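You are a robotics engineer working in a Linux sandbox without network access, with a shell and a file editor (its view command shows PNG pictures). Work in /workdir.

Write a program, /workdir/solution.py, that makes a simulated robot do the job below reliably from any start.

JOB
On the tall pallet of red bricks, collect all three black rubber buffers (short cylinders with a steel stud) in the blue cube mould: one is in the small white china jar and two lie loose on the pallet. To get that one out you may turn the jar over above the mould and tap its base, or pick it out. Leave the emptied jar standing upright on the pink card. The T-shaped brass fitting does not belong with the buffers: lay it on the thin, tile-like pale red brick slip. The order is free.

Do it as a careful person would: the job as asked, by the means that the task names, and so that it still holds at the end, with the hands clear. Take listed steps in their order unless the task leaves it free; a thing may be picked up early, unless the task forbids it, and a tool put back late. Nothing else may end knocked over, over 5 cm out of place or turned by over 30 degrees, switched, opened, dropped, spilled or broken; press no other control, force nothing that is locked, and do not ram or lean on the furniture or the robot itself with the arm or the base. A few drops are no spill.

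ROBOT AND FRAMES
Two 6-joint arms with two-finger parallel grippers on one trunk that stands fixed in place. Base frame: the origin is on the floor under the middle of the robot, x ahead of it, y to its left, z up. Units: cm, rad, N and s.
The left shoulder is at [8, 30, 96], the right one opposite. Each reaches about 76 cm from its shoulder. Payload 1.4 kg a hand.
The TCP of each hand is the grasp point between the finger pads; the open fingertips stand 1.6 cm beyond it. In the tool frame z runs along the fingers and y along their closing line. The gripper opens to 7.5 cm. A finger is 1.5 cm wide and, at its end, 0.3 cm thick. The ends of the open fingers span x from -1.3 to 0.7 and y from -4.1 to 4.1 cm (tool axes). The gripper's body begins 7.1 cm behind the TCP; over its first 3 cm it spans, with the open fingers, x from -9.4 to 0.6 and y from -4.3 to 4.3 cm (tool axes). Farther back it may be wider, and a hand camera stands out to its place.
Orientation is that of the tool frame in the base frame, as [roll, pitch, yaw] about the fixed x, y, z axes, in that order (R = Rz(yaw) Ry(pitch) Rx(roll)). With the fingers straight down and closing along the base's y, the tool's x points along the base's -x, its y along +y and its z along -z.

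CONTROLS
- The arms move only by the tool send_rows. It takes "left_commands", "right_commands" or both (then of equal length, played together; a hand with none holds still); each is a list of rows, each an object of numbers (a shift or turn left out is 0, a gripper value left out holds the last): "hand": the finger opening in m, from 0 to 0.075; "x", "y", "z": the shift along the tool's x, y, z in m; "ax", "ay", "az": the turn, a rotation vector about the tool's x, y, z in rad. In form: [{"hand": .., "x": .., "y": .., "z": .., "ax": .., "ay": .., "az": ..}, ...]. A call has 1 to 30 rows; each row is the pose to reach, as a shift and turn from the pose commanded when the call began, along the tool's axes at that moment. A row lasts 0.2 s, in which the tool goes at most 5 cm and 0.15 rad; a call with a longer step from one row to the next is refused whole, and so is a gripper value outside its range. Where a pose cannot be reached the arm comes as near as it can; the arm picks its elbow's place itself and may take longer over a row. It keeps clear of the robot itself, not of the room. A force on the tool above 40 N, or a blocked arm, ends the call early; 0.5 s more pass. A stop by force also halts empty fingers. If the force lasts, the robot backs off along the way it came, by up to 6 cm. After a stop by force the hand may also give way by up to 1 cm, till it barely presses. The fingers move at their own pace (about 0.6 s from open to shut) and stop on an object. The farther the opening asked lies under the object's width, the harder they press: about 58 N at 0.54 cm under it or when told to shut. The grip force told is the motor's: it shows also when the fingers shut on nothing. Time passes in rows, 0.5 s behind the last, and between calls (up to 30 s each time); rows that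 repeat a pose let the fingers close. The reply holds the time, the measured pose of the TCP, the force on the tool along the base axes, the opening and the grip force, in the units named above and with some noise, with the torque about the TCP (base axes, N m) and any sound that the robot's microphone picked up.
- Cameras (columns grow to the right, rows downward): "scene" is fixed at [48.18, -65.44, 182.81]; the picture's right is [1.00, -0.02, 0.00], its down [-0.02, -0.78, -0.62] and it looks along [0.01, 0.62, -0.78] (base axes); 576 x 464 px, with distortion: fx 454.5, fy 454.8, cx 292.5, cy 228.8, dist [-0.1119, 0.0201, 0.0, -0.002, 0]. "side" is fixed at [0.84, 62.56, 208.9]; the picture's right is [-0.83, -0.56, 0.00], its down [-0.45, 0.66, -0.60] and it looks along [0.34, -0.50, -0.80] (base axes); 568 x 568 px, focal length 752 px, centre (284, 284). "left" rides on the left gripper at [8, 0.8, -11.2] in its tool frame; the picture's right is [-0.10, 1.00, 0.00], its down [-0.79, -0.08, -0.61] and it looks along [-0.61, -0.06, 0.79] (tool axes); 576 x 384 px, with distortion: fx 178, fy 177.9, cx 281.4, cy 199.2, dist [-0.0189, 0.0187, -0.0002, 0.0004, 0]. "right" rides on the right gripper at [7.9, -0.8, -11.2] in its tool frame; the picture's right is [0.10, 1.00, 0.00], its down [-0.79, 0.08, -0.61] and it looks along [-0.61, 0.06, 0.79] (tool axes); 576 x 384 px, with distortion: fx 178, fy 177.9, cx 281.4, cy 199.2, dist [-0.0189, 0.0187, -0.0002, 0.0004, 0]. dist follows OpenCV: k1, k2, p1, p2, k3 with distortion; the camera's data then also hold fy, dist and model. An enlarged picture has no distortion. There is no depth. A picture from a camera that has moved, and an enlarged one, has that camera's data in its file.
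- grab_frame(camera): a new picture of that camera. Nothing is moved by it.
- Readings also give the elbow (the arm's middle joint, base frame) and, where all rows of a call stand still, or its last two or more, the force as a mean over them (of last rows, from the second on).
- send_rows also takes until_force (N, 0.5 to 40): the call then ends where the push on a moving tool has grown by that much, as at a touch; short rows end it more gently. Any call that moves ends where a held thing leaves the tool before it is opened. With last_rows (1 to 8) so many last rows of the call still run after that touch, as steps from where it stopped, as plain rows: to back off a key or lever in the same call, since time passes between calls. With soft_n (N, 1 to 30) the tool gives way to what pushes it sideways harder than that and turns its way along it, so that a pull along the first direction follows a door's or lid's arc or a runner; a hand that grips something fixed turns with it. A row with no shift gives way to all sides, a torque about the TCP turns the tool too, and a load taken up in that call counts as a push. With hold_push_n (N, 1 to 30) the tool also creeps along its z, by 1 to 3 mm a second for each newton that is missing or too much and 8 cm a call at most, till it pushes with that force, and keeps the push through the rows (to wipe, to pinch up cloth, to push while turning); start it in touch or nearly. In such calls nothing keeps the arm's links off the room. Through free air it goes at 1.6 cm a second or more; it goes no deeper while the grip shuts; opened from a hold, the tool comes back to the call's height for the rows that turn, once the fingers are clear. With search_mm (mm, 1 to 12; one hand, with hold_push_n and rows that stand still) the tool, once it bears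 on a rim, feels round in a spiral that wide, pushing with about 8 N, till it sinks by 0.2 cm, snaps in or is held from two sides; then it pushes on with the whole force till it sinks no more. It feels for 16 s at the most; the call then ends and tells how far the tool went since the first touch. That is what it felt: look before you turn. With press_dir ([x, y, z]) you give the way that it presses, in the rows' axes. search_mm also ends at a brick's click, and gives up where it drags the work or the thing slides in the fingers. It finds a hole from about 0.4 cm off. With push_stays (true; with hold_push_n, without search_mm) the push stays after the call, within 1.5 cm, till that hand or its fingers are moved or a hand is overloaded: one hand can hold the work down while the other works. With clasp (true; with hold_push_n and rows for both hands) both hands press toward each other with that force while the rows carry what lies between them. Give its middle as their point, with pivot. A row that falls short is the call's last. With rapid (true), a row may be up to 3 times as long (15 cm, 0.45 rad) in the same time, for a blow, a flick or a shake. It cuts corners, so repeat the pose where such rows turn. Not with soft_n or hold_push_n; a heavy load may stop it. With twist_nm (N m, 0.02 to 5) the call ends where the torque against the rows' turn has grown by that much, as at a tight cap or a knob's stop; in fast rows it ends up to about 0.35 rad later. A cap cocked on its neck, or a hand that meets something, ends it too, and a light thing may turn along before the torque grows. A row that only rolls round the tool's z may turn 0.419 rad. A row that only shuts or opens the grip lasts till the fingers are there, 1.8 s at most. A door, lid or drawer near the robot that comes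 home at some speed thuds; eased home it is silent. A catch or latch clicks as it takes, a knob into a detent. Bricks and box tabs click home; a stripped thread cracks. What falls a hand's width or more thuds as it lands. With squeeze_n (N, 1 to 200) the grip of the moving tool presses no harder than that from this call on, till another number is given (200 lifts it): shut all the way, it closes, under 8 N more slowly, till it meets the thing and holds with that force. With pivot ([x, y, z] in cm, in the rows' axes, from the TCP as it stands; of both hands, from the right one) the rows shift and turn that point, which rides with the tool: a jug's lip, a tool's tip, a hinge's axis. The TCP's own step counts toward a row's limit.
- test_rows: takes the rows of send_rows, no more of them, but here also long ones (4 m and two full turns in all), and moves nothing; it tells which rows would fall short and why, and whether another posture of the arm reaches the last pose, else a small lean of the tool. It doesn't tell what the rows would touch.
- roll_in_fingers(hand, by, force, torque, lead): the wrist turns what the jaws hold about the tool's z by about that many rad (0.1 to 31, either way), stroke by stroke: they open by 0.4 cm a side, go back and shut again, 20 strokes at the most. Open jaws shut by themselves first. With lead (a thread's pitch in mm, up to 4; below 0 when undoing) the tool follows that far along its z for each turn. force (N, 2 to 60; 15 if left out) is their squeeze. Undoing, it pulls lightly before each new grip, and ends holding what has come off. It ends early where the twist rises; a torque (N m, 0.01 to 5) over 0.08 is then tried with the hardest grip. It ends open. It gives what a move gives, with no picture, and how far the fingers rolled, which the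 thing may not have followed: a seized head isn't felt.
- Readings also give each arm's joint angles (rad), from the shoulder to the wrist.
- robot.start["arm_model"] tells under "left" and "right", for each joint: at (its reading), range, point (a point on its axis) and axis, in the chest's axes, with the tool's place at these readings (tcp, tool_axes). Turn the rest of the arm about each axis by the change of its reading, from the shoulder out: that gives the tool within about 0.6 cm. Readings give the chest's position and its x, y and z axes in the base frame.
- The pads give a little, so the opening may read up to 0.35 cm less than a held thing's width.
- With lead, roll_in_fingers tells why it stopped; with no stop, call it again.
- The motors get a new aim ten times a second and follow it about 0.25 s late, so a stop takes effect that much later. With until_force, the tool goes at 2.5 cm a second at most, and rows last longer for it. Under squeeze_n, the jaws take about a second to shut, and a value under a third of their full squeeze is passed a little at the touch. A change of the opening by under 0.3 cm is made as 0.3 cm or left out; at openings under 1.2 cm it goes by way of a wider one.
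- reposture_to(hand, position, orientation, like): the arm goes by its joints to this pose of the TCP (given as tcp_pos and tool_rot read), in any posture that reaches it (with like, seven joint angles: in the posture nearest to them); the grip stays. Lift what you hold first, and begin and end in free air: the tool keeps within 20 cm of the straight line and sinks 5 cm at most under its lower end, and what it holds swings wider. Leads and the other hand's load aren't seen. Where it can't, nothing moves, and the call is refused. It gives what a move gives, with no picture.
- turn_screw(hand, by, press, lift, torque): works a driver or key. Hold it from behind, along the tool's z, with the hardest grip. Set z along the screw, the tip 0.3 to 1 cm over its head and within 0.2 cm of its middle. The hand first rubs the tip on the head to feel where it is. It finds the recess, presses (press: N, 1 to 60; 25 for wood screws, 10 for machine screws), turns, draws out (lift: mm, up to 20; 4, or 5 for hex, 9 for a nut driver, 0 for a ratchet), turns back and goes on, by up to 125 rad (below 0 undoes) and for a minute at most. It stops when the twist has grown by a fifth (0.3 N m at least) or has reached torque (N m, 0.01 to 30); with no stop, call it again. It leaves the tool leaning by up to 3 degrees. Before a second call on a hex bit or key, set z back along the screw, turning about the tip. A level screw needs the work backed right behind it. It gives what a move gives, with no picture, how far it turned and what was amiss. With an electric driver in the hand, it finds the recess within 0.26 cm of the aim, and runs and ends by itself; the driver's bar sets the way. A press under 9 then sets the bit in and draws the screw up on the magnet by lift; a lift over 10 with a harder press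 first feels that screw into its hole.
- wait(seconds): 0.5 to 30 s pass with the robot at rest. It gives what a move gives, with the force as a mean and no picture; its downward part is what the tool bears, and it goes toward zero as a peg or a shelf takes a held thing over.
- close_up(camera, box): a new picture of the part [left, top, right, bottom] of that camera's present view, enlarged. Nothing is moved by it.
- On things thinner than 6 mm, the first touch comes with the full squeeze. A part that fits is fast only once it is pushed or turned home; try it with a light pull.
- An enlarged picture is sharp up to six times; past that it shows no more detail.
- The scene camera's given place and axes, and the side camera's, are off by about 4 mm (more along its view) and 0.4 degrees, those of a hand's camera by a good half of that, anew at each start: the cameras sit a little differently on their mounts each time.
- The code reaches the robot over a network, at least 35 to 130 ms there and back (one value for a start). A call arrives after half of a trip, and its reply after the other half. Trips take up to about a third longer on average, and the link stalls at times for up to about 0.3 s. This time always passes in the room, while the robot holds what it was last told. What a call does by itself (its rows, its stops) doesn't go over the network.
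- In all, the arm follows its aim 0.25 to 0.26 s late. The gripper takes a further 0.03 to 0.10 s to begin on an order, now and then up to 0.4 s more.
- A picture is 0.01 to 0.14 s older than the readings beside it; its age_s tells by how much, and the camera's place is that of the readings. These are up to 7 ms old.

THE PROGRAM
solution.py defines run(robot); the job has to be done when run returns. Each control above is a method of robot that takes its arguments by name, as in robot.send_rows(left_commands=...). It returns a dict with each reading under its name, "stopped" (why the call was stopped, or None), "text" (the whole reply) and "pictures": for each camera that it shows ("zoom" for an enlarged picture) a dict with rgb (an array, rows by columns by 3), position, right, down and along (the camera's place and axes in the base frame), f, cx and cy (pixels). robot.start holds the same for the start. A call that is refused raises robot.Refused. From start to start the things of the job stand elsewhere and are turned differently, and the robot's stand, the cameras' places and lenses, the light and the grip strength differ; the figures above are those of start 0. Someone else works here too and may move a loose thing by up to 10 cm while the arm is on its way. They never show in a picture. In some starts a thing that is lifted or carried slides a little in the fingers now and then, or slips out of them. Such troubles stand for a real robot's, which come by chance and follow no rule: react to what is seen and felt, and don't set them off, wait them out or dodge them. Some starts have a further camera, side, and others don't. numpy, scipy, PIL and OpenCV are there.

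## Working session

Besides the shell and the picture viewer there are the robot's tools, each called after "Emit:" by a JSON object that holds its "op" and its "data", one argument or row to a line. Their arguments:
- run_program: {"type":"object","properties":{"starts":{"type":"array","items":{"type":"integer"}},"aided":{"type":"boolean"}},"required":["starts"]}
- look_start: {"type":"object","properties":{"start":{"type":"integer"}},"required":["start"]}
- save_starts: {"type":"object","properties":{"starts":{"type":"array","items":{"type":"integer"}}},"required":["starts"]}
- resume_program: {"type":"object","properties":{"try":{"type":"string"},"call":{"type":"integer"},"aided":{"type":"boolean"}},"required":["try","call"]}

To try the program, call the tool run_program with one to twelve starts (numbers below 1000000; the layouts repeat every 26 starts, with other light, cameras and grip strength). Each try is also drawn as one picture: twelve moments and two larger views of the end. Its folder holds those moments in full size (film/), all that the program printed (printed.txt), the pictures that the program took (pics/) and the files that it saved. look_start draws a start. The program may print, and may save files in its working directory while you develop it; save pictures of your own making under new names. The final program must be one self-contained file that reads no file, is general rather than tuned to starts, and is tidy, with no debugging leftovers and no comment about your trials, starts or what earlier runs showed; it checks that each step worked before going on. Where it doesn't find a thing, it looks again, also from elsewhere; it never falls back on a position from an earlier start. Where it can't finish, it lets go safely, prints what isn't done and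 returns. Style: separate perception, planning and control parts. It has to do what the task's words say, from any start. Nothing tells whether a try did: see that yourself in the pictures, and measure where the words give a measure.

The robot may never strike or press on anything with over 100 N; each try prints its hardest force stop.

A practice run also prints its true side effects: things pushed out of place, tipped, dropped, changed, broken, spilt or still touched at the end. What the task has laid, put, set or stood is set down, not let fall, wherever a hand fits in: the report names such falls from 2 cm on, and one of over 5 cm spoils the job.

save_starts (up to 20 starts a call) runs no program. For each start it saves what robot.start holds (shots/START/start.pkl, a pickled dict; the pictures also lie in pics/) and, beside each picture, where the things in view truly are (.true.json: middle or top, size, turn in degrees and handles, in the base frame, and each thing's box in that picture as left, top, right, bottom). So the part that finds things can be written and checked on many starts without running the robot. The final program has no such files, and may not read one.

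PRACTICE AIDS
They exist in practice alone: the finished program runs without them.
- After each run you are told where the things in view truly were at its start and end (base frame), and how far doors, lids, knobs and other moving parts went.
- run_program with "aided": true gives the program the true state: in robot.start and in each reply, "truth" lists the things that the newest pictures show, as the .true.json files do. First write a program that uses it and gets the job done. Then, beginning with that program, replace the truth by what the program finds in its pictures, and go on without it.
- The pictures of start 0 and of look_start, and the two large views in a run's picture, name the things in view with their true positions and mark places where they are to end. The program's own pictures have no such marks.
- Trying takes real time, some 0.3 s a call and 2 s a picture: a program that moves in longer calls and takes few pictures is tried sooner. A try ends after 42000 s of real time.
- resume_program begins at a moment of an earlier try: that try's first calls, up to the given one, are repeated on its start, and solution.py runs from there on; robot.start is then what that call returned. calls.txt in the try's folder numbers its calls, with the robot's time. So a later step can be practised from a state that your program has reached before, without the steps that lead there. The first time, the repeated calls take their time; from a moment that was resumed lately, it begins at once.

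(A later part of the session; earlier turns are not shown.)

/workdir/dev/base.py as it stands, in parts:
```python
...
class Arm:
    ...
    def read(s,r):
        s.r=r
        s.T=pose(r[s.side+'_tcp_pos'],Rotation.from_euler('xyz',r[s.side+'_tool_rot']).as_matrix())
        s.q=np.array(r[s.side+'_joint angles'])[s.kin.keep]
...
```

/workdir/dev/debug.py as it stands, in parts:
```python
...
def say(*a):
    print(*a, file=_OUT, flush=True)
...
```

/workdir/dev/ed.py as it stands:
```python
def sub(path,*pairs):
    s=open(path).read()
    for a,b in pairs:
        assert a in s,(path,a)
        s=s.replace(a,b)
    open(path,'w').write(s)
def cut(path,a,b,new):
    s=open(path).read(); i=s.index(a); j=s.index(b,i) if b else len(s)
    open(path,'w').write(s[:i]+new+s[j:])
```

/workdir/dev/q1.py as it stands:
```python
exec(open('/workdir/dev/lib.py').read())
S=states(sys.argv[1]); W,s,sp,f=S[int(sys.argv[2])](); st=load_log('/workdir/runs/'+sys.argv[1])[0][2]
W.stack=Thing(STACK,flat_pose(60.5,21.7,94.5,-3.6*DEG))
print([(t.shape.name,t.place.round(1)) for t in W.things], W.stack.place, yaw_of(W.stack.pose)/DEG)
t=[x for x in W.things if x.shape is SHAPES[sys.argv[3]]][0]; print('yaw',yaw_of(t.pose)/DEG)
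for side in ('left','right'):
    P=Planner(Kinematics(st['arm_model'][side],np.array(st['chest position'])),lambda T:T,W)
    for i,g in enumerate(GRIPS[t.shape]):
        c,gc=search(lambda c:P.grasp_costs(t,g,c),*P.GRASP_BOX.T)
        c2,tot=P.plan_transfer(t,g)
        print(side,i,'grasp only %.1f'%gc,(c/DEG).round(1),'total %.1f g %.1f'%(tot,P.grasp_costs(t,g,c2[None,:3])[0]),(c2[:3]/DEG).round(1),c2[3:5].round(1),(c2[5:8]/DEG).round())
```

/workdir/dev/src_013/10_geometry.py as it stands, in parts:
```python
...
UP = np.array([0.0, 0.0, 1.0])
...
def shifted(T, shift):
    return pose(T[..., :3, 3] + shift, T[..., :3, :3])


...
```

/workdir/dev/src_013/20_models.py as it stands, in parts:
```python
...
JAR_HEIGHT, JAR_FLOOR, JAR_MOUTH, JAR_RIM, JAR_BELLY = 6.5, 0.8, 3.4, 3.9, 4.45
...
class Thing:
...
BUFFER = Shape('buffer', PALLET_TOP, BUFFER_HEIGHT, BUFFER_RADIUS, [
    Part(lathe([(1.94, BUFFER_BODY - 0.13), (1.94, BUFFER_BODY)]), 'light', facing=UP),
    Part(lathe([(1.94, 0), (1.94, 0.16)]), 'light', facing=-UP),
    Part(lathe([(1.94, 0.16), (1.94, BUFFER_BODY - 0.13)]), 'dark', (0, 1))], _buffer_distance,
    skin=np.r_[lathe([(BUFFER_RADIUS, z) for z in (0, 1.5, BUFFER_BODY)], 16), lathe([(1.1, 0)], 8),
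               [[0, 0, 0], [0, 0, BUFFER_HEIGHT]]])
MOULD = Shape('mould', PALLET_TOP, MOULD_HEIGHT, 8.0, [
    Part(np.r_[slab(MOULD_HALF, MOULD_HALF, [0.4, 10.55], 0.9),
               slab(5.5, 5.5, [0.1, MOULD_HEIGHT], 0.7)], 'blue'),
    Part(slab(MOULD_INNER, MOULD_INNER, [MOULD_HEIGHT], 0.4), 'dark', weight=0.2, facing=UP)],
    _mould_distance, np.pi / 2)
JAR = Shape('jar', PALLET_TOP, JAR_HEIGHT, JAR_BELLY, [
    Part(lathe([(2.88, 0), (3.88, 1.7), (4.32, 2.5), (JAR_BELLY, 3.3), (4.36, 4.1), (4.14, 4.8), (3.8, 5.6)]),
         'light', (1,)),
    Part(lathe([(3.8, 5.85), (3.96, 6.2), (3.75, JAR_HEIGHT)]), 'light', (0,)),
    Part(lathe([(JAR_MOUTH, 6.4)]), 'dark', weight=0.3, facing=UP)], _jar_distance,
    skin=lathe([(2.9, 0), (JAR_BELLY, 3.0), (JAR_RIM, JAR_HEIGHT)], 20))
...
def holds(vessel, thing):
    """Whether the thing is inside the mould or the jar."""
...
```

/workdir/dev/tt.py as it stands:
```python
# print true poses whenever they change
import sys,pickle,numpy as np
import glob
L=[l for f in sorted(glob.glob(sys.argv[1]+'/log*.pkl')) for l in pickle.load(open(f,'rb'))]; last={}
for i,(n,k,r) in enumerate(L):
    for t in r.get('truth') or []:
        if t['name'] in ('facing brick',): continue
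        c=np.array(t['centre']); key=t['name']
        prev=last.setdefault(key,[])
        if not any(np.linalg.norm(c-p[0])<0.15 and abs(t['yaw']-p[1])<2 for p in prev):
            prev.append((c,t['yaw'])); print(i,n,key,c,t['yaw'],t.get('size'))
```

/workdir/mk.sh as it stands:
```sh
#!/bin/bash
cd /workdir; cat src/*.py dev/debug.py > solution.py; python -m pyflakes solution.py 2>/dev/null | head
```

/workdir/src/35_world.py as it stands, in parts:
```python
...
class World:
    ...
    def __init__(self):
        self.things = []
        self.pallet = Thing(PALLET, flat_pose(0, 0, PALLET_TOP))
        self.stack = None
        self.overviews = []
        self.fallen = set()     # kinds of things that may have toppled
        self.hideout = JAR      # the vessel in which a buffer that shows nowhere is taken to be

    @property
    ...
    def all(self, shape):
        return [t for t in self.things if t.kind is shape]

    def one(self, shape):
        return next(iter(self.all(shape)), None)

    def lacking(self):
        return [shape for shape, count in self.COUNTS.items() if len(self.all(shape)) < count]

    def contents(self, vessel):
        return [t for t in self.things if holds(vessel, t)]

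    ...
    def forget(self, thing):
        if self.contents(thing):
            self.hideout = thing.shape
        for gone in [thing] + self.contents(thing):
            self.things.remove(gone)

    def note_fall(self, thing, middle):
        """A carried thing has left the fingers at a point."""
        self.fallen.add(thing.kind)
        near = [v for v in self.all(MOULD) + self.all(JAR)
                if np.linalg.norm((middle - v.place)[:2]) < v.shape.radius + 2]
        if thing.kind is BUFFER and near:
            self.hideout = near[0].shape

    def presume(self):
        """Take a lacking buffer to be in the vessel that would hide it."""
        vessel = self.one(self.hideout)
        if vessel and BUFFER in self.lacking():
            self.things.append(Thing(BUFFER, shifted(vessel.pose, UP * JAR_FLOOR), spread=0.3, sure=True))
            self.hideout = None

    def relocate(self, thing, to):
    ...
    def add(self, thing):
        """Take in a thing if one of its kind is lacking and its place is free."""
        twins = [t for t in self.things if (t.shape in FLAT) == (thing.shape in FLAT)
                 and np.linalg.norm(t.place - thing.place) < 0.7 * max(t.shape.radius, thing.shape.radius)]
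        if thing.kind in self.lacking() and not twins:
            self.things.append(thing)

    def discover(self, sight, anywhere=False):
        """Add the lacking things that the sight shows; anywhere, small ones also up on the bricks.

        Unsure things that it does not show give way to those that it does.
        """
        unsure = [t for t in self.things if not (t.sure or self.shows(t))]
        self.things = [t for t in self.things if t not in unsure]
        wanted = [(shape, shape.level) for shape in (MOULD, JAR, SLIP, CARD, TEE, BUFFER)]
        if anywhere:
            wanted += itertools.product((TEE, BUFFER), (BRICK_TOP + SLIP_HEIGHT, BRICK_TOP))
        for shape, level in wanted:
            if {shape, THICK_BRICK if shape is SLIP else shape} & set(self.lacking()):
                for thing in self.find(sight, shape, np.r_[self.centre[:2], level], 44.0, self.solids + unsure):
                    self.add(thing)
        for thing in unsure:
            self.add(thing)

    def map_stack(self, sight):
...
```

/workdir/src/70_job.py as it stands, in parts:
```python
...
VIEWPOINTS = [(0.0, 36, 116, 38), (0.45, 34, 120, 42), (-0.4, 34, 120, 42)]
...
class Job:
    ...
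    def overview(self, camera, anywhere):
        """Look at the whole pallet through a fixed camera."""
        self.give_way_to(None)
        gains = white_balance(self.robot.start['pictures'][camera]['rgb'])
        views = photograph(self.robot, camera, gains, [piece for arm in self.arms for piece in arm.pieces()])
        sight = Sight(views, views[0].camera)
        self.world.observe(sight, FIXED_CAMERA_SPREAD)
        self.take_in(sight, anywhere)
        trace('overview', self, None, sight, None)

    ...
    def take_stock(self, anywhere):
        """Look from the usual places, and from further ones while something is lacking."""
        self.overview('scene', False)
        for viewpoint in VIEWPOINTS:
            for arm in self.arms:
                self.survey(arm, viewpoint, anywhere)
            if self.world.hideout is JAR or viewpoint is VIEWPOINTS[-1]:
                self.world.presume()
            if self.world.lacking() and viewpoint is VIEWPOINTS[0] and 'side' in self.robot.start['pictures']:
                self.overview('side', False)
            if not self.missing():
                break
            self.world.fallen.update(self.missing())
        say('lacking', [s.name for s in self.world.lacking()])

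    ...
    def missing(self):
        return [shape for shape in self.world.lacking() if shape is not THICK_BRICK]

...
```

```bash
cd /workdir && grep -v "miss " runs/015_start22/trace.txt | cut -c1-200 | head -75; python dev/tt.py runs/015_start22 | tail -n +9
```

```text
   send 1 t=2.8 rows 11 l aim-read [-0.11 -0.04  0.25 -0.01 -0.49 -0.09] F [-1.4, -1.0, -4.7] w 7.5 0.0   
   send 2 t=5.6 rows 11 r aim-read [-0.09 -0.06  0.28  0.01 -0.37 -0.04] F [0.1, 0.0, 0.1] w 7.5 0.1   
#1 overview None None tee:1.0/0.89 buf:1.0/0.98 buf:1.0/0.95 
   send 4 t=8.7 rows 6 l aim-read [ 0.01 -0.13 -0.07  0.38  0.28 -0.37] F [-4.0, 2.6, -7.2] w 7.5 0.1   
#2 look l tcp [ 40.4  17.8 115.4] err [ 0.4  0.2 -0.4 -0.9  3.6 -1.5] tee:1.0/0.98 buf:1.0/0.92 buf:0.9/0.89 
#3 survey l tcp [ 40.4  17.8 115.4] err [ 0.4  0.2 -0.4 -0.9  3.6 -1.5] tee:1.0/0.98 buf:1.0/0.92 buf:0.9/0.89 mou:1.0/0.55 
   send 6 t=12.6 rows 8 l aim-read [ 0.02  0.25 -0.01 -0.   -0.68  0.95] F [1.2, -0.6, 4.3] w 7.5 0.2   
   send 7 t=14.6 rows 7 r aim-read [ 0.09  0.19 -0.04  0.17  0.11  0.52] F [-4.1, -2.4, -6.7] w 7.5 0.1   
#4 look r tcp [ 39.2 -16.9 116.4] err [-0.5 -1.4  0.6 -1.1  1.3  0.1] buf:1.0/0.70 mou:0.9/0.89 
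#5 survey r tcp [ 39.2 -16.9 116.4] err [-0.5 -1.4  0.6 -1.1  1.3  0.1] buf:1.0/0.70 mou:0.9/0.89 jar:1.0/0.95 car:1.0/0.79 
   send 9 t=17.8 rows 8 r aim-read [-0.11 -0.1  -0.09  0.17 -0.33 -0.67] F [1.2, 1.3, 1.9] w 7.5 0.2   
#6 overview None None buf:0.9/0.53 buf:1.0/0.64 mou:0.9/0.91 jar:1.0/1.00 car:1.0/1.00 buf:0.3/1.00 sli:1.0/0.77 thi:1.0/0.67 
lacking []
choose tee [57.37 21.52 94.5 ] left 0 cost 7.8 [ 7.16 39.79  0.1 ]
   send 11 t=50.1 rows 12 l aim-read [ 0.28 -0.36 -0.2  -0.31 -0.23 -0.92] F [-11.2, -0.3, -5.6] w 4.5 0.0   
#7 look l tcp [ 56.1  22.8 104.9] err [ 0.8 -0.8 -1.   1.   4.1 -1.2] *tee:1.0/0.98 buf:0.2/0.79 mou:0.8/0.86 sli:0.3/0.73 thi:0.1/0.90 [57.04 21.76 94.5 ]
refined 7.5 5.5 [ 1.35 40.44  0.07]
   send 14 t=58.0 rows 10 l aim-read [-0.08  0.07  0.59 -0.05 -0.89 -0.23] F [4.5, 0.5, 2.4] w 4.5 0.0   
#8 look l tcp [55.4 23.5 98.7] err [ 0.8 -1.  -1.1 -0.3  2.9 -1.5] *tee:1.0/0.98 buf:0.8/0.93 mou:0.6/0.86 car:0.1/0.38 sli:0.1/0.00 [57.15 21.85 94.5 ]
   send 17 t=59.9 rows 5 l aim-read [ 0.08  0.07 -0.39  0.41  0.24 -0.08] F [2.7, 0.7, 2.0] w 4.5 0.1   
#9 look l tcp [55.4 23.9 96.6] err [ 0.9 -0.9 -1.1 -0.5  2.2 -1.5] *tee:0.8/0.99 buf:0.6/0.75 mou:0.5/0.86 [57.14 21.89 94.5 ]
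at grip, off [-0.03 -0.03  0.2 ]
   send 20 t=61.3 rows 2 l aim-read [ 0.07  0.05 -0.37  0.36  0.3  -0.16] F [-2.1, 0.0, -0.3] w 0.0 46.6   
gripped 0.0
   send 21 t=62.6 rows 2 l aim-read [ 0.06  0.05 -0.36  0.29  0.3  -0.2 ] F [-0.9, 1.1, 0.2] w 4.46 0.1   
SETBACK pick the fingers missed it
   send 22 t=66.4 rows 16 l aim-read [-0.05 -0.33 -0.31 -0.21  0.7  -0.24] F [-8.6, 0.2, -6.4] w 4.46 0.0   
SETBACK transfer the tee is not in its place
choose tee [57.14 21.89 94.5 ] left 0 cost 7.6 [-6.17 38.42  0.13]
   send 23 t=96.5 rows 2 l aim-read [-0.02 -0.18  0.54  0.14 -0.64  0.02] F [11.2, 1.5, 5.7] w 4.46 0.0   
#10 look l tcp [ 55.2  23.8 104.9] err [ 0.8 -0.9 -1.2  0.4  4.  -1.5] *tee:1.0/1.00 buf:0.5/0.88 mou:0.8/0.92 car:0.2/0.89 sli:0.4/0.91 thi:0.1/0.80 [58.44 18.41 94.5 ]
SETBACK pick it has been moved
SETBACK transfer the tee is not in its place
choose tee [58.44 18.41 94.5 ] left 2 cost 59.0 [-13.4   50.53   0.23]
   send 26 t=117.1 rows 13 l aim-read [ 0.1  -0.13 -0.48 -0.09  0.54  0.17] F [-5.2, 2.7, -2.2] w 4.46 0.0   
#11 look l tcp [ 56.5  19.1 105.1] err [ 1.3  0.1 -1.6  1.7  5.  -1.5] *tee:1.0/0.99 buf:1.0/0.75 mou:0.2/1.00 sli:0.3/0.84 thi:0.2/1.00 [58.39 18.29 94.5 ]
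refined 55.8 53.4 [-5.15 50.75  0.22]
   send 29 t=124.9 rows 10 l aim-read [-2.04  0.24 -5.23  2.98  9.43 -1.  ] F [-0.9, 1.6, 6.3] w 4.44 0.0   
SETBACK pick something is in the way
   send 30 t=127.4 rows 10 l aim-read [ 0.1  -0.14 -0.29  0.2   0.27 -0.33] F [-5.4, 2.7, -2.9] w 4.46 0.0   
   send 31 t=128.8 rows 4 l aim-read [ 0.    0.17  1.07 -0.6  -1.54  0.38] F [-1.0, 1.5, -3.7] w 4.46 0.1   
SETBACK transfer the tee is not in its place
choose tee [58.39 18.29 94.5 ] left 2 cost 56.0 [-2.51 42.06  0.04]
   send 32 t=147.4 rows 10 l aim-read [ 0.01  0.09 -0.86 -0.05  1.4   0.17] F [2.5, -1.5, 2.3] w 4.46 0.1   
#12 look l tcp [ 55.1  18.1 105.6] err [ 0.9 -0.1 -1.7  1.8  3.9 -2. ] *tee:1.0/0.98 buf:1.0/0.92 mou:0.4/0.54 sli:0.5/0.90 thi:0.2/0.88 [58.36 18.44 94.5 ]
refined 69.0 66.9 [-1.64 47.47  0.27]
SETBACK pick there is no room for the hand
SETBACK transfer the tee is not in its place
choose tee [58.36 18.44 94.5 ] left 2 cost 69.1 [ 7.31 47.45  0.47]
SETBACK transfer no hand gets at the tee
   send 35 t=170.9 rows 13 l aim-read [-0.23  0.11 -0.18 -0.15  0.29  0.05] F [1.9, -1.9, 3.5] w 4.46 0.1   
#13 overview None None tee:0.7/0.92 buf:1.0/0.98 buf:1.0/0.95 mou:0.1/0.00 sli:1.0/0.99 thi:1.0/0.44 
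   send 37 t=173.7 rows 7 l aim-read [-0.   -0.12 -0.11  0.11  0.42 -0.63] F [-2.5, 0.9, -3.0] w 7.46 0.1   
#14 look l tcp [ 41.   21.1 116.4] err [ 0.8 -0.2 -1.2  1.4  4.5 -1.5] tee:1.0/0.97 buf:1.0/0.92 buf:1.0/0.93 mou:1.0/0.91 buf:0.9/0.22 sli:0.6/0.89 car:1.0/0.95 thi:0.6/0.77 
#15 survey l tcp [ 41.   21.1 116.4] err [ 0.8 -0.2 -1.2  1.4  4.5 -1.5] tee:1.0/0.97 buf:1.0/0.92 buf:1.0/0.93 mou:1.0/0.91 sli:0.6/0.89 car:1.0/0.95 thi:0.6/0.77 
   send 39 t=177.3 rows 7 l aim-read [-0.04  0.23 -0.07  0.03 -0.59  0.33] F [2.7, -2.2, 5.4] w 7.46 0.1   
   send 40 t=179.4 rows 8 r aim-read [ 0.03  0.21 -0.05 -0.03  0.05  0.53] F [-2.7, -1.4, -4.3] w 7.5 0.1   
#16 look r tcp [ 38.8 -15.3 115.4] err [-0.5 -1.1  0.2 -0.7  1.1 -0.2] buf:0.5/0.92 buf:1.0/0.79 mou:0.9/0.76 sli:0.8/0.92 car:1.0/1.00 thi:0.5/0.66 
#17 survey r tcp [ 38.8 -15.3 115.4] err [-0.5 -1.1  0.2 -0.7  1.1 -0.2] buf:0.5/0.92 buf:1.0/0.79 mou:0.9/0.76 sli:0.8/0.92 car:1.0/1.00 thi:0.5/0.66 jar:1.0/0.88 
   send 42 t=182.6 rows 8 r aim-read [-0.09 -0.15  0.01 -0.02 -0.1  -0.35] F [2.8, 0.1, 4.8] w 7.5 0.0   
#18 overview None None buf:1.0/0.66 buf:1.0/0.65 mou:0.9/0.71 sli:0.8/0.97 car:1.0/1.00 thi:1.0/0.69 jar:1.0/1.00 
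   send 44 t=185.2 rows 4 l aim-read [-0.1   0.09 -0.06 -0.31  0.52  0.27] F [-4.8, -1.3, -8.9] w 7.46 0.1   
#19 look l tcp [ 39.5  36.3 119.9] err [ 0.6 -0.7 -1.2  1.   4.5 -1.9] tee:1.0/0.95 buf:1.0/0.89 buf:1.0/0.94 mou:0.6/0.95 sli:1.0/0.91 thi:0.4/0.79 
#20 survey l tcp [ 39.5  36.3 119.9] err [ 0.6 -0.7 -1.2  1.   4.5 -1.9] tee:1.0/0.95 buf:1.0/0.89 buf:1.0/0.94 mou:0.6/0.95 sli:1.0/0.91 thi:0.4/0.79 
   send 46 t=192.7 rows 4 l aim-read [ 0.11  0.06  0.18  0.07 -0.29 -0.13] F [2.7, -1.8, 5.0] w 7.46 0.1   
   send 47 t=194.1 rows 4 r aim-read [ 0.18  0.04 -0.1  -0.13  0.23  0.24] F [-5.0, 1.6, -8.4] w 7.5 0.1   
#21 look r tcp [ 40.4 -30.8 119.6] err [ 0.  -0.7 -0.1 -0.7  0.6 -0.1] mou:0.5/0.86 sli:0.7/0.93 car:1.0/0.98 thi:0.8/0.60 jar:1.0/0.82 
#22 survey r tcp [ 40.4 -30.8 119.6] err [ 0.  -0.7 -0.1 -0.7  0.6 -0.1] mou:0.5/0.86 sli:0.7/0.93 car:1.0/0.98 thi:0.8/0.60 jar:1.0/0.82 
   send 49 t=200.2 rows 4 r aim-read [-0.01 -0.11  0.01 -0.09 -0.16 -0.23] F [3.1, 0.1, 5.3] w 7.5 0.1   
   send 50 t=202.7 rows 10 l aim-read [-0.09 -0.08 -0.1   0.39 -0.01 -0.57] F [-1.1, 3.0, -4.9] w 7.46 0.0   
#23 look l tcp [ 34.    9.4 119.7] err [ 1.   0.  -1.4  2.   4.8 -1.3] tee:1.0/0.94 mou:1.0/0.93 sli:0.8/0.86 car:1.0/1.00 thi:1.0/0.82 jar:1.0/0.86 
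#24 survey l tcp [ 34.    9.4 119.7] err [ 1.   0.  -1.4  2.   4.8 -1.3] tee:1.0/0.94 mou:1.0/0.93 sli:0.8/0.86 car:1.0/1.00 thi:1.0/0.82 jar:1.0/0.86 
   send 52 t=210.5 rows 10 l aim-read [-0.01  0.2  -0.05 -0.26 -0.46  0.65] F [0.8, -2.9, 4.1] w 7.46 0.1   
   send 53 t=213.6 rows 12 r aim-read [-0.06  0.14 -0.07 -0.09  0.18  0.31] F [-2.6, -3.9, -7.4] w 7.5 0.0   
#25 look r tcp [ 28.8  -5.8 120.1] err [-0.9 -0.6  0.1 -0.9  0.9 -0.6] buf:1.0/0.91 buf:1.0/0.95 mou:1.0/0.85 sli:0.9/0.93 car:0.2/1.00 thi:1.0/0.64 jar:1.0/0.89 
27 send_rows brass tee [57.6 19.  95.5] 91.0 [4.7, 3.4, 2.1]
38 send_rows empty cube mould [52.9  9.1 99.9] 81.0 [11.6, 11.6, 10.8]
```

```bash
cd /workdir && python - <<'EOF'
exec(open('dev/ed.py').read())
sub('src/35_world.py',
('''        self.hideout = JAR      # the vessel in which a buffer that shows nowhere is taken to be
''','''        self.hideouts = set()   # kinds of vessels that may hold a buffer which shows nowhere
'''),
('''        if self.contents(thing):
            self.hideout = thing.shape
        for gone in [thing] + self.contents(thing):
            self.things.remove(gone)
''','''        self.things = [t for t in self.things if t is not thing and not holds(thing, t)]
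'''),
('''        near = [v for v in self.all(MOULD) + self.all(JAR)
                if np.linalg.norm((middle - v.place)[:2]) < v.shape.radius + 2]
        if thing.kind is BUFFER and near:
            self.hideout = near[0].shape

    def presume(self):
        """Take a lacking buffer to be in the vessel that would hide it."""
        vessel = self.one(self.hideout)
        if vessel and BUFFER in self.lacking():
            self.things.append(Thing(BUFFER, shifted(vessel.pose, UP * JAR_FLOOR), spread=0.3, sure=True))
            self.hideout = None
''','''        for vessel in self.all(MOULD) + self.all(JAR):
            if thing.kind is BUFFER and np.linalg.norm((middle - vessel.place)[:2]) < vessel.shape.radius + 2:
                self.hideouts.add(vessel.shape)

    def presume(self, shape):
        """Take a lacking buffer to be in the vessel of this shape, if that may hide one."""
        vessel = self.one(shape)
        if vessel and shape in self.hideouts and BUFFER in self.lacking():
            self.things.append(Thing(BUFFER, shifted(vessel.pose, UP * JAR_FLOOR), spread=0.3, sure=True))
            self.hideouts.remove(shape)
'''),
('''            self.things.append(thing)

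    def discover''','''            self.things.append(thing)
            if thing.shape is JAR:
                self.hideouts.add(JAR)
                self.presume(JAR)

    def discover'''),
('''        self.things = [t for t in self.things if t not in unsure]
''','''        for thing in unsure:
            self.forget(thing)
'''))
cut('src/70_job.py','''            if self.world.hideout is JAR''','''        say('lacking\'''','''            if self.world.lacking() and viewpoint is VIEWPOINTS[0] and 'side' in self.robot.start['pictures']:
                self.overview('side', False)
            self.world.presume(JAR)
            if not self.missing():
                break
            self.world.fallen.update(self.missing())
        self.world.presume(MOULD)
''')
EOF
grep -n hideout src/*.py; sed -i '/^W.stack=Thing/d' dev/q1.py; python dev/q1.py 015_start22 11 tee | head -16
```

```text
src/35_world.py:190:        self.hideouts = set()   # kinds of vessels that may hold a buffer which shows nowhere
src/35_world.py:223:                self.hideouts.add(vessel.shape)
src/35_world.py:228:        if vessel and shape in self.hideouts and BUFFER in self.lacking():
src/35_world.py:230:            self.hideouts.remove(shape)
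src/35_world.py:318:                self.hideouts.add(JAR)
[('tee', array([58.4, 18.4, 94.5])), ('buffer', array([59.4, 33.9, 94.5])), ('buffer', array([49.9, 35. , 94.5])), ('mould', array([52.4,  9.7, 94.5])), ('jar', array([51.7, -5. , 94.5])), ('card', array([ 48.8, -19.1,  94.5])), ('buffer', array([51.7, -5.1, 95.3])), ('slip', array([ 74.2,  -0.2, 105.7])), ('thick brick', array([ 70.5, -15. , 105.7]))] [60.85 21.49 94.5 ] -4.002227647218815
yaw 91.38093372121459
left 0 grasp only 3416.3 [0. 0. 0.] total 4416.3 g 3416.3 [0. 0. 0.] [-3.3  2.2] [-55.  54.   1.]
left 1 grasp only 58.4 [-0.2 50.8  0. ] total 62.6 g 58.4 [-0.3 51.   0. ] [5. 1.] [ 38.  28. -22.]
left 2 grasp only 3417.5 [0. 0. 0.] total 4417.5 g 3417.5 [0. 0. 0.] [-3.3  2.2] [-55.  54.   1.]
left 3 grasp only 59.6 [-0.4 50.8  0. ] total 64.5 g 59.8 [ 1.  50.4  1.4] [5.  0.4] [ 46.  25. -32.]
left 4 grasp only 1500.3 [-1.2  0.   1.3] total 2500.3 g 1500.3 [0.3 0.  1.3] [-5.8  2.2] [-43.  55.  -3.]
left 5 grasp only 1088.0 [-0.2 58.4  1.4] total 2088.0 g 1088.0 [-14.5  58.4   1.4] [0.4 2.2] [ 29. -55. -33.]
left 6 grasp only 1501.5 [-1.2  0.   1.3] total 2501.5 g 1501.5 [0.3 0.  1.3] [-5.8  2.2] [-43.  55.  -3.]
left 7 grasp only 1089.2 [-0.2 58.4  1.4] total 2089.2 g 1089.2 [-14.5  58.4   1.4] [0.4 2.2] [ 29. -55. -33.]
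left 8 grasp only 1203.5 [ 2.8 62.6  1.4] total 2203.5 g 1203.5 [ 0.8 62.5  1.4] [5.8 0.6] [ 59. -54.  55.]
left 9 grasp only 1204.7 [ 2.8 62.6  1.4] total 2204.7 g 1204.7 [ 0.8 62.5  1.4] [5.8 0.6] [ 59. -54.  55.]
left 10 grasp only 56.0 [ 1.5 43.3  0. ] total 60.7 g 56.0 [10.5 43.3  0.3] [3.6 0.1] [ 40.  29. -29.]
left 11 grasp only 57.2 [ 1.5 43.3  0. ] total 61.7 g 57.8 [ 2.9 50.9  2.6] [ 3.4 -0.7] [ 36.  15. -41.]
left 12 grasp only 1783.0 [-0.4  0.   1.3] total 2783.0 g 1783.0 [0.4 0.  1.3] [3.1 1.7] [  0.  53. -36.]
left 13 grasp only 1784.2 [-0.4  0.   1.3] total 2784.2 g 1784.2 [0.4 0.  1.3] [3.1 1.7] [  0.  53. -36.]
```

```bash
cd /workdir && cat > mkfinal.sh <<'EOF'
#!/bin/bash
cd /workdir; cat src/*.py | grep -v "^ *\(say\|trace\)(" > solution.py; python -m pyflakes solution.py 2>/dev/null | head; python -c "import ast;ast.parse(open('solution.py').read())"; awk 'length>120{print "long",NR}' solution.py; wc -l solution.py
EOF
chmod +x mkfinal.sh; ./mkfinal.sh; df -h /workdir | tail -1; du -sh runs
```

```text
long 313
long 434
long 1221
1826 solution.py
/dev/vda        252G  2.6G   79G   4% /
931M	runs
```

Emit:
{"op": "run_program", "data": {
  "starts": [100,101]
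}}

```text
start 100: the program ran to its end; ended at 427 s after 156 calls; force stops 0; side effects: none; picture: runs/016_start100/film.png
truly, at the start (base frame, cm): rubber buffer middle [51.5, -4.5, 97.7], turned 86.0 degrees; empty cube mould middle [52.1, 10.5, 99.9], turned 86.0 degrees; rubber buffer middle [49.9, 35.7, 96.9], turned -167.0 degrees; rubber buffer middle [59.1, 34.5, 96.9], turned -91.0 degrees; sugar bowl middle [51.5, -4.5, 97.7], turned 86.0 degrees; index card middle [48.5, -18.4, 94.6], turned -88.0 degrees; brass tee middle [56.4, 22.0, 95.5], turned 129.0 degrees; brick slip middle [72.0, 2.4, 106.6], turned 148.0 degrees; facing brick middle [68.5, -34.7, 100.1], turned 176.0 degrees; facing brick middle [69.3, -28.2, 100.1], turned 175.0 degrees; facing brick middle [68.2, -41.3, 100.1], turned 175.0 degrees; facing brick middle [69.5, -21.5, 100.0], turned 176.0 degrees; facing brick middle [67.6, -47.9, 100.1], turned 176.0 degrees; facing brick middle [69.9, -15.0, 100.1], turned 175.0 degrees
truly, at the end (base frame, cm): rubber buffer middle [54.2, 13.3, 100.4], turned 60.0 degrees; empty cube mould middle [52.1, 10.5, 99.9], turned 86.0 degrees; rubber buffer middle [54.8, 9.6, 97.7], turned 178.0 degrees; rubber buffer middle [50.4, 8.3, 97.3], turned -76.0 degrees; sugar bowl middle [48.5, -18.3, 98.0], turned 60.0 degrees; index card middle [48.5, -18.4, 94.6], turned -88.0 degrees; brass tee middle [70.4, 2.0, 108.5], turned -168.0 degrees; brick slip middle [72.0, 2.4, 106.6], turned 148.0 degrees; facing brick middle [68.5, -34.7, 100.1], turned 176.0 degrees; facing brick middle [68.2, -41.3, 100.1], turned 175.0 degrees; facing brick middle [69.3, -28.2, 100.1], turned 175.0 degrees; facing brick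 middle [67.6, -47.9, 100.1], turned 176.0 degrees; facing brick middle [69.5, -21.5, 100.0], turned 176.0 degrees; facing brick middle [67.3, -54.5, 100.1], turned 176.0 degrees; facing brick middle [70.3, -14.5, 108.5], turned 177.0 degrees
pick: the fingers missed it
transfer: the buffer is not in its place
pick: the fingers missed it
transfer: the buffer is not in its place
Done.

start 101: the program ran to its end; ended at 334 s after 132 calls; force stops 0; side effects: none; picture: runs/016_start101/film.png
truly, at the start (base frame, cm): rubber buffer middle [52.1, -14.5, 97.7], turned 89.0 degrees; empty cube mould middle [51.9, 0.5, 99.9], turned 89.0 degrees; rubber buffer middle [55.3, 25.0, 96.9], turned -111.0 degrees; rubber buffer middle [69.3, 24.6, 96.9], turned 138.0 degrees; sugar bowl middle [52.1, -14.5, 97.7], turned 89.0 degrees; index card middle [50.7, -30.3, 94.6], turned 131.0 degrees; brass tee middle [48.4, 16.4, 95.5], turned -163.0 degrees; brick slip middle [72.3, -6.4, 106.6], turned 151.0 degrees; facing brick middle [71.0, -30.5, 100.0], turned 179.0 degrees; facing brick middle [71.1, -24.0, 100.1], turned 179.0 degrees; facing brick middle [71.2, -37.1, 100.1], turned 179.0 degrees; facing brick middle [70.7, -43.7, 100.1], turned 179.0 degrees; facing brick middle [71.5, -17.3, 100.1], turned 179.0 degrees
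truly, at the end (base frame, cm): rubber buffer middle [54.8, 2.9, 97.7], turned 79.0 degrees; empty cube mould middle [51.9, 0.5, 99.9], turned 89.0 degrees; rubber buffer middle [54.2, -2.2, 97.7], turned -145.0 degrees; rubber buffer middle [49.9, 0.9, 97.3], turned 84.0 degrees; sugar bowl middle [50.7, -30.4, 98.0], turned 60.0 degrees; index card middle [50.7, -30.3, 94.6], turned 131.0 degrees; brass tee middle [70.5, -5.9, 108.5], turned -166.0 degrees; brick slip middle [72.3, -6.4, 106.6], turned 151.0 degrees; facing brick middle [71.4, -23.4, 108.5], turned -179.0 degrees; facing brick middle [71.0, -30.5, 100.0], turned 179.0 degrees; facing brick middle [71.2, -37.1, 100.1], turned 179.0 degrees; facing brick middle [70.7, -43.7, 100.1], turned 179.0 degrees; facing brick middle [71.1, -24.0, 100.1], turned 179.0 degrees
Done.
```

```bash
cd /workdir && cp solution.py dev/final_016.py && ./mk.sh
```

```text
(no output)
```

Emit:
{"op": "run_program", "data": {
  "starts": [100,102,103,104,105,107,108,111],
  "aided": true
}}

```text
start 100: the program ran to its end; ended at 372 s after 145 calls; force stops 0; side effects: none; picture: runs/017_start100/film.png
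truly, at the start (base frame, cm): rubber buffer middle [51.5, -4.5, 97.7], turned 86.0 degrees; empty cube mould middle [52.1, 10.5, 99.9], turned 86.0 degrees; rubber buffer middle [49.9, 35.7, 96.9], turned -167.0 degrees; rubber buffer middle [59.1, 34.5, 96.9], turned -91.0 degrees; sugar bowl middle [51.5, -4.5, 97.7], turned 86.0 degrees; index card middle [48.5, -18.4, 94.6], turned -88.0 degrees; brass tee middle [56.4, 22.0, 95.5], turned 129.0 degrees; brick slip middle [72.0, 2.4, 106.6], turned 148.0 degrees; facing brick middle [68.5, -34.7, 100.1], turned 176.0 degrees; facing brick middle [69.3, -28.2, 100.1], turned 175.0 degrees; facing brick middle [68.2, -41.3, 100.1], turned 175.0 degrees; facing brick middle [69.5, -21.5, 100.0], turned 176.0 degrees; facing brick middle [67.6, -47.9, 100.1], turned 176.0 degrees; facing brick middle [69.9, -15.0, 100.1], turned 175.0 degrees
truly, at the end (base frame, cm): rubber buffer middle [54.4, 7.5, 97.7], turned 112.0 degrees; empty cube mould middle [52.1, 10.5, 99.9], turned 86.0 degrees; rubber buffer middle [54.8, 12.7, 97.7], turned -163.0 degrees; rubber buffer middle [50.3, 10.4, 97.7], turned -114.0 degrees; sugar bowl middle [48.4, -18.3, 98.0], turned 85.0 degrees; index card middle [48.5, -18.4, 94.6], turned -88.0 degrees; brass tee middle [70.2, 1.9, 108.5], turned -167.0 degrees; brick slip middle [72.0, 2.4, 106.6], turned 148.0 degrees; facing brick middle [68.5, -34.7, 100.1], turned 176.0 degrees; facing brick middle [68.2, -41.3, 100.1], turned 175.0 degrees; facing brick middle [69.3, -28.2, 100.1], turned 175.0 degrees; facing brick middle [67.6, -47.9, 100.1], turned 176.0 degrees; facing brick middle [69.5, -21.5, 100.0], turned 176.0 degrees; facing brick middle [70.3, -14.5, 108.5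], turned 177.0 degrees; facing brick middle [67.3, -54.5, 100.1], turned 176.0 degrees
pick: something is in the way
transfer: the jar is not in its place
Done.

start 102: the program ran to its end; ended at 362 s after 140 calls; force stops 0; side effects: none; picture: runs/017_start102/film.png
truly, at the start (base frame, cm): rubber buffer middle [66.3, -9.6, 97.7], turned 130.0 degrees; empty cube mould middle [56.2, 1.5, 99.9], turned 130.0 degrees; rubber buffer middle [41.6, 18.0, 96.9], turned 130.0 degrees; rubber buffer middle [49.4, 21.3, 96.9], turned 130.0 degrees; sugar bowl middle [66.3, -9.6, 97.7], turned 130.0 degrees; index card middle [74.7, -19.5, 94.6], turned 130.0 degrees; brass tee middle [47.7, 11.3, 95.5], turned 130.0 degrees; brick slip middle [76.1, 9.8, 106.6], turned -168.0 degrees; facing brick middle [65.7, 21.4, 100.0], turned -140.0 degrees; facing brick middle [69.7, 16.1, 100.0], turned -140.0 degrees
truly, at the end (base frame, cm): rubber buffer middle [59.9, 1.0, 97.7], turned 145.0 degrees; empty cube mould middle [56.2, 1.5, 99.9], turned 130.0 degrees; rubber buffer middle [56.6, 4.8, 97.7], turned 130.0 degrees; rubber buffer middle [54.4, -0.6, 97.8], turned 99.0 degrees; sugar bowl middle [75.5, -19.1, 98.0], turned 118.0 degrees; index card middle [74.8, -19.4, 94.6], turned 131.0 degrees; brass tee middle [71.4, 7.5, 108.5], turned -152.0 degrees; brick slip middle [76.1, 9.8, 106.6], turned -168.0 degrees; facing brick middle [65.7, 21.4, 100.0], turned -140.0 degrees; facing brick middle [69.7, 16.1, 100.0], turned -140.0 degrees
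place: something is in the way
Done.

start 103: the program ran to its end; ended at 339 s after 134 calls; force stops 0; side effects: none; picture: runs/017_start103/film.png
truly, at the start (base frame, cm): rubber buffer middle [51.2, -1.4, 97.7], turned 87.0 degrees; empty cube mould middle [51.4, 12.3, 99.9], turned 91.0 degrees; rubber buffer middle [54.0, 37.8, 96.9], turned 170.0 degrees; rubber buffer middle [69.6, 36.0, 96.9], turned 179.0 degrees; sugar bowl middle [51.2, -1.4, 97.7], turned 87.0 degrees; index card middle [50.6, -23.7, 94.6], turned -83.0 degrees; brass tee middle [52.3, 26.9, 95.5], turned -117.0 degrees; brick slip middle [71.6, 5.8, 106.6], turned 148.0 degrees; facing brick middle [68.6, -31.3, 100.1], turned 176.0 degrees; facing brick middle [68.5, -38.0, 100.1], turned 176.0 degrees; facing brick middle [69.3, -24.8, 100.1], turned 176.0 degrees; facing brick middle [68.0, -44.5, 100.1], turned 176.0 degrees; facing brick middle [69.4, -18.1, 100.0], turned 176.0 degrees; facing brick middle [72.1, 21.4, 100.0], turned 177.0 degrees; facing brick middle [67.7, -51.1, 100.1], turned 177.0 degrees; facing brick middle [69.8, -11.6, 100.1], turned 176.0 degrees
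truly, at the end (base frame, cm): rubber buffer middle [54.3, 9.4, 97.7], turned 123.0 degrees; empty cube mould middle [51.4, 12.3, 99.9], turned 91.0 degrees; rubber buffer middle [54.2, 14.3, 97.7], turned 168.0 degrees; rubber buffer middle [49.5, 9.6, 97.3], turned 85.0 degrees; sugar bowl middle [50.5, -23.7, 98.0], turned 58.0 degrees; index card middle [50.6, -23.7, 94.6], turned -83.0 degrees; brass tee middle [68.8, 7.3, 108.5], turned -104.0 degrees; brick slip middle [71.6, 5.8, 106.6], turned 148.0 degrees; facing brick middle [68.6, -31.3, 100.1], turned 176.0 degrees; facing brick middle [68.5, -38.0, 100.1], turned 176.0 degrees; facing brick middle [68.0, -44.5, 100.1], turned 176.0 degrees; facing brick middle [69.3, -24.8, 100.1], turned 176.0 degrees; facing brick middle [67.7, -51.1, 100.1], turned 177.0 degrees; facing brick middle [69.4, -18.1, 100.0], turned 176.0 degrees; facing brick middle [70.1, -11.1, 108.5], turned 178.0 degrees
Done.

start 104: the program ran to its end; ended at 338 s after 131 calls; force stops 0; side effects: none; picture: runs/017_start104/film.png
truly, at the start (base frame, cm): rubber buffer middle [51.8, -15.0, 97.7], turned 89.0 degrees; empty cube mould middle [50.7, -2.2, 99.9], turned -88.0 degrees; rubber buffer middle [50.0, 21.1, 96.9], turned -165.0 degrees; rubber buffer middle [58.2, 23.4, 96.9], turned -40.0 degrees; sugar bowl middle [51.8, -15.0, 97.7], turned 89.0 degrees; index card middle [51.3, -29.7, 94.6], turned 78.0 degrees; brass tee middle [49.7, 12.6, 95.5], turned 179.0 degrees; brick slip middle [72.1, -7.0, 106.6], turned 150.0 degrees; facing brick middle [70.7, -31.0, 100.0], turned 178.0 degrees; facing brick middle [70.8, -24.5, 100.1], turned 178.0 degrees; facing brick middle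 [70.9, -37.7, 100.1], turned 178.0 degrees; facing brick middle [70.3, -44.2, 100.1], turned 178.0 degrees; facing brick middle [71.2, -17.9, 100.1], turned 179.0 degrees
truly, at the end (base frame, cm): rubber buffer middle [53.1, 0.0, 97.7], turned 77.0 degrees; empty cube mould middle [50.6, -2.2, 99.9], turned -88.0 degrees; rubber buffer middle [53.2, -4.7, 97.7], turned -179.0 degrees; rubber buffer middle [48.0, -1.9, 97.4], turned -111.0 degrees; sugar bowl middle [51.2, -29.7, 98.0], turned 91.0 degrees; index card middle [51.3, -29.7, 94.6], turned 78.0 degrees; brass tee middle [67.9, -4.6, 108.5], turned -96.0 degrees; brick slip middle [72.1, -7.0, 106.6], turned 150.0 degrees; facing brick middle [71.1, -24.0, 108.5], turned -180.0 degrees; facing brick middle [70.9, -37.7, 100.1], turned 178.0 degrees; facing brick middle [70.7, -31.0, 100.0], turned 178.0 degrees; facing brick middle [70.3, -44.2, 100.1], turned 178.0 degrees; facing brick middle [70.8, -24.5, 100.1], turned 178.0 degrees
Done.

start 105: the program ran to its end; ended at 339 s after 131 calls; force stops 0; side effects: none; picture: runs/017_start105/film.png
truly, at the start (base frame, cm): rubber buffer middle [52.1, -16.8, 97.7], turned 86.0 degrees; empty cube mould middle [51.9, -0.6, 99.9], turned -18.0 degrees; rubber buffer middle [59.1, 22.4, 96.9], turned -83.0 degrees; rubber buffer middle [73.0, 19.3, 96.9], turned -92.0 degrees; sugar bowl middle [52.1, -16.8, 97.7], turned 86.0 degrees; index card middle [49.9, -32.0, 94.6], turned 130.0 degrees; brass tee middle [49.9, 11.4, 95.5], turned 166.0 degrees; brick slip middle [72.7, -9.7, 106.6], turned 148.0 degrees; facing brick middle [70.3, -33.7, 100.0], turned 176.0 degrees; facing brick middle [70.7, -27.2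, 100.1], turned 176.0 degrees; facing brick middle [70.1, -40.3, 100.1], turned 176.0 degrees; facing brick middle [71.4, -20.5, 100.1], turned 176.0 degrees; facing brick middle [69.4, -46.8, 100.1], turned 176.0 degrees
truly, at the end (base frame, cm): rubber buffer middle [55.5, 1.5, 97.7], turned 111.0 degrees; empty cube mould middle [51.9, -0.6, 99.9], turned -18.0 degrees; rubber buffer middle [53.6, -3.4, 97.7], turned -125.0 degrees; rubber buffer middle [51.1, -0.3, 97.7], turned -99.0 degrees; sugar bowl middle [49.8, -32.1, 98.0], turned 61.0 degrees; index card middle [49.9, -32.0, 94.6], turned 130.0 degrees; brass tee middle [68.7, -8.8, 108.5], turned 165.0 degrees; brick slip middle [72.7, -9.7, 106.6], turned 148.0 degrees; facing brick middle [71.0, -26.6, 108.5], turned 178.0 degrees; facing brick middle [70.3, -33.7, 100.0], turned 176.0 degrees; facing brick middle [70.1, -40.3, 100.1], turned 176.0 degrees; facing brick middle [69.4, -46.8, 100.1], turned 176.0 degrees; facing brick middle [70.7, -27.2, 100.1], turned 176.0 degrees; facing brick middle [69.2, -53.5, 100.1], turned 176.0 degrees
Done.

start 107: the program ran to its end; ended at 362 s after 133 calls; force stops 0; side effects: none; picture: runs/017_start107/film.png
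truly, at the start (base frame, cm): rubber buffer middle [51.0, -16.0, 97.7], turned 89.0 degrees; empty cube mould middle [50.8, -1.0, 99.9], turned 89.0 degrees; rubber buffer middle [50.6, 21.0, 96.9], turned 89.0 degrees; rubber buffer middle [58.7, 18.4, 96.9], turned 89.0 degrees; sugar bowl middle [51.0, -16.0, 97.7], turned 89.0 degrees; index card middle [50.8, -29.0, 94.6], turned 89.0 degrees; brass tee middle [50.8, 12.0, 95.5], turned 89.0 degrees; brick slip middle [71.2, -7.8, 106.6], turned 151.0 degrees; facing brick middle [70.0, -31.9, 100.0], turned 179.0 degrees; facing brick middle [70.1, -25.4, 100.1], turned 179.0 degrees; facing brick middle [70.2, -38.5, 100.1], turned 179.0 degrees; facing brick middle [70.4, -18.7, 100.1], turned 179.0 degrees; facing brick middle [69.7, -45.1, 100.1], turned 179.0 degrees; facing brick middle [70.4, -24.8, 108.5], turned -179.0 degrees
truly, at the end (base frame, cm): rubber buffer middle [53.5, 0.8, 97.7], turned 76.0 degrees; empty cube mould middle [50.8, -1.0, 99.9], turned 89.0 degrees; rubber buffer middle [52.6, -3.1, 97.7], turned 72.0 degrees; rubber buffer middle [48.0, -1.5, 98.1], turned 70.0 degrees; sugar bowl middle [50.8, -28.8, 98.0], turned 51.0 degrees; index card middle [50.8, -29.0, 94.6], turned 89.0 degrees; brass tee middle [68.9, -6.7, 108.5], turned 106.0 degrees; brick slip middle [71.2, -7.8, 106.6], turned 151.0 degrees; facing brick middle [70.4, -24.8, 108.5], turned -179.0 degrees; facing brick middle [70.0, -31.9, 100.0], turned 179.0 degrees; facing brick middle [70.2, -38.5, 100.1], turned 179.0 degrees; facing brick middle [70.1, -25.4, 100.1], turned 179.0 degrees; facing brick middle [69.7, -45.1, 100.1], turned 179.0 degrees
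Done.

start 108: the program ran to its end; ended at 336 s after 131 calls; force stops 0; side effects: none; picture: runs/017_start108/film.png
truly, at the start (base frame, cm): rubber buffer middle [52.0, -6.8, 97.7], turned 84.0 degrees; empty cube mould middle [51.1, 5.3, 99.9], turned -99.0 degrees; rubber buffer middle [54.2, 32.7, 96.9], turned -156.0 degrees; rubber buffer middle [62.2, 32.6, 96.9], turned 162.0 degrees; sugar bowl middle [52.0, -6.8, 97.7], turned 84.0 degrees; index card middle [49.4, -23.7, 94.6], turned -101.0 degrees; brass tee middle [50.9, 18.9, 95.5], turned 99.0 degrees; brick slip middle [72.8, -0.5, 106.6], turned 146.0 degrees; facing brick middle [68.1, -37.4, 100.1], turned 174.0 degrees; facing brick middle [69.1, -30.9, 100.1], turned 174.0 degrees; facing brick middle [69.5, -24.3, 100.0], turned 174.0 degrees; facing brick middle [67.6, -44.1, 100.1], turned 174.0 degrees; facing brick middle [70.1, -17.8, 100.1], turned 174.0 degrees; facing brick middle [66.8, -50.6, 100.1], turned 174.0 degrees
truly, at the end (base frame, cm): rubber buffer middle [54.3, 7.5, 97.7], turned 82.0 degrees; empty cube mould middle [51.1, 5.3, 99.9], turned -99.0 degrees; rubber buffer middle [53.2, 2.4, 97.7], turned -176.0 degrees; rubber buffer middle [49.3, 7.0, 97.3], turned -124.0 degrees; sugar bowl middle [49.3, -23.7, 98.0], turned 93.0 degrees; index card middle [49.4, -23.7, 94.6], turned -101.0 degrees; brass tee middle [70.3, -0.1, 108.5], turned -154.0 degrees; brick slip middle [72.8, -0.4, 106.6], turned 146.0 degrees; facing brick middle [68.1, -37.4, 100.1], turned 174.0 degrees; facing brick middle [67.6, -44.1, 100.1], turned 174.0 degrees; facing brick middle [69.1, -30.9, 100.1], turned 174.0 degrees; facing brick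 middle [66.8, -50.6, 100.1], turned 174.0 degrees; facing brick middle [69.5, -24.3, 100.0], turned 174.0 degrees; facing brick middle [70.5, -17.3, 108.5], turned 176.0 degrees; facing brick middle [66.3, -57.2, 100.1], turned 174.0 degrees
Done.

start 111: the program ran to its end; ended at 370 s after 156 calls; force stops 0; side effects: none; picture: runs/017_start111/film.png
truly, at the start (base frame, cm): rubber buffer middle [52.8, -9.5, 97.7], turned 90.0 degrees; empty cube mould middle [52.4, 5.5, 99.9], turned 90.0 degrees; rubber buffer middle [52.0, 27.5, 96.9], turned 90.0 degrees; rubber buffer middle [60.1, 25.0, 96.9], turned 90.0 degrees; sugar bowl middle [52.8, -9.5, 97.7], turned 90.0 degrees; index card middle [52.7, -22.5, 94.6], turned 90.0 degrees; brass tee middle [52.3, 18.5, 95.5], turned 90.0 degrees; brick slip middle [72.8, -1.1, 106.6], turned 151.0 degrees; facing brick middle [71.9, -25.2, 100.0], turned 180.0 degrees; facing brick middle [72.2, -31.8, 100.1], turned 179.0 degrees; facing brick middle [71.8, -38.4, 100.1], turned 180.0 degrees; facing brick middle [71.9, -18.6, 100.1], turned 179.0 degrees
truly, at the end (base frame, cm): rubber buffer middle [54.8, 8.6, 97.7], turned 157.0 degrees; empty cube mould middle [52.4, 5.6, 99.9], turned 90.0 degrees; rubber buffer middle [55.0, 3.4, 97.7], turned 86.0 degrees; rubber buffer middle [49.9, 3.2, 97.7], turned 88.0 degrees; sugar bowl middle [50.6, -30.4, 98.0], turned 70.0 degrees; index card middle [50.7, -30.4, 94.6], turned 91.0 degrees; brass tee middle [69.7, -0.9, 108.5], turned -161.0 degrees; brick slip middle [72.8, -1.1, 106.6], turned 151.0 degrees; facing brick middle [72.2, -31.8, 100.1], turned 179.0 degrees; facing brick middle [71.8, -38.4, 100.1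], turned 180.0 degrees; facing brick middle [72.2, -18.1, 108.5], turned -179.0 degrees; facing brick middle [71.9, -25.2, 100.0], turned 180.0 degrees; facing brick middle [72.1, -45.0, 100.1], turned 179.0 degrees; facing brick middle [71.9, -18.6, 100.1], turned 179.0 degrees
place: the arm was stopped on its way
Done.
```

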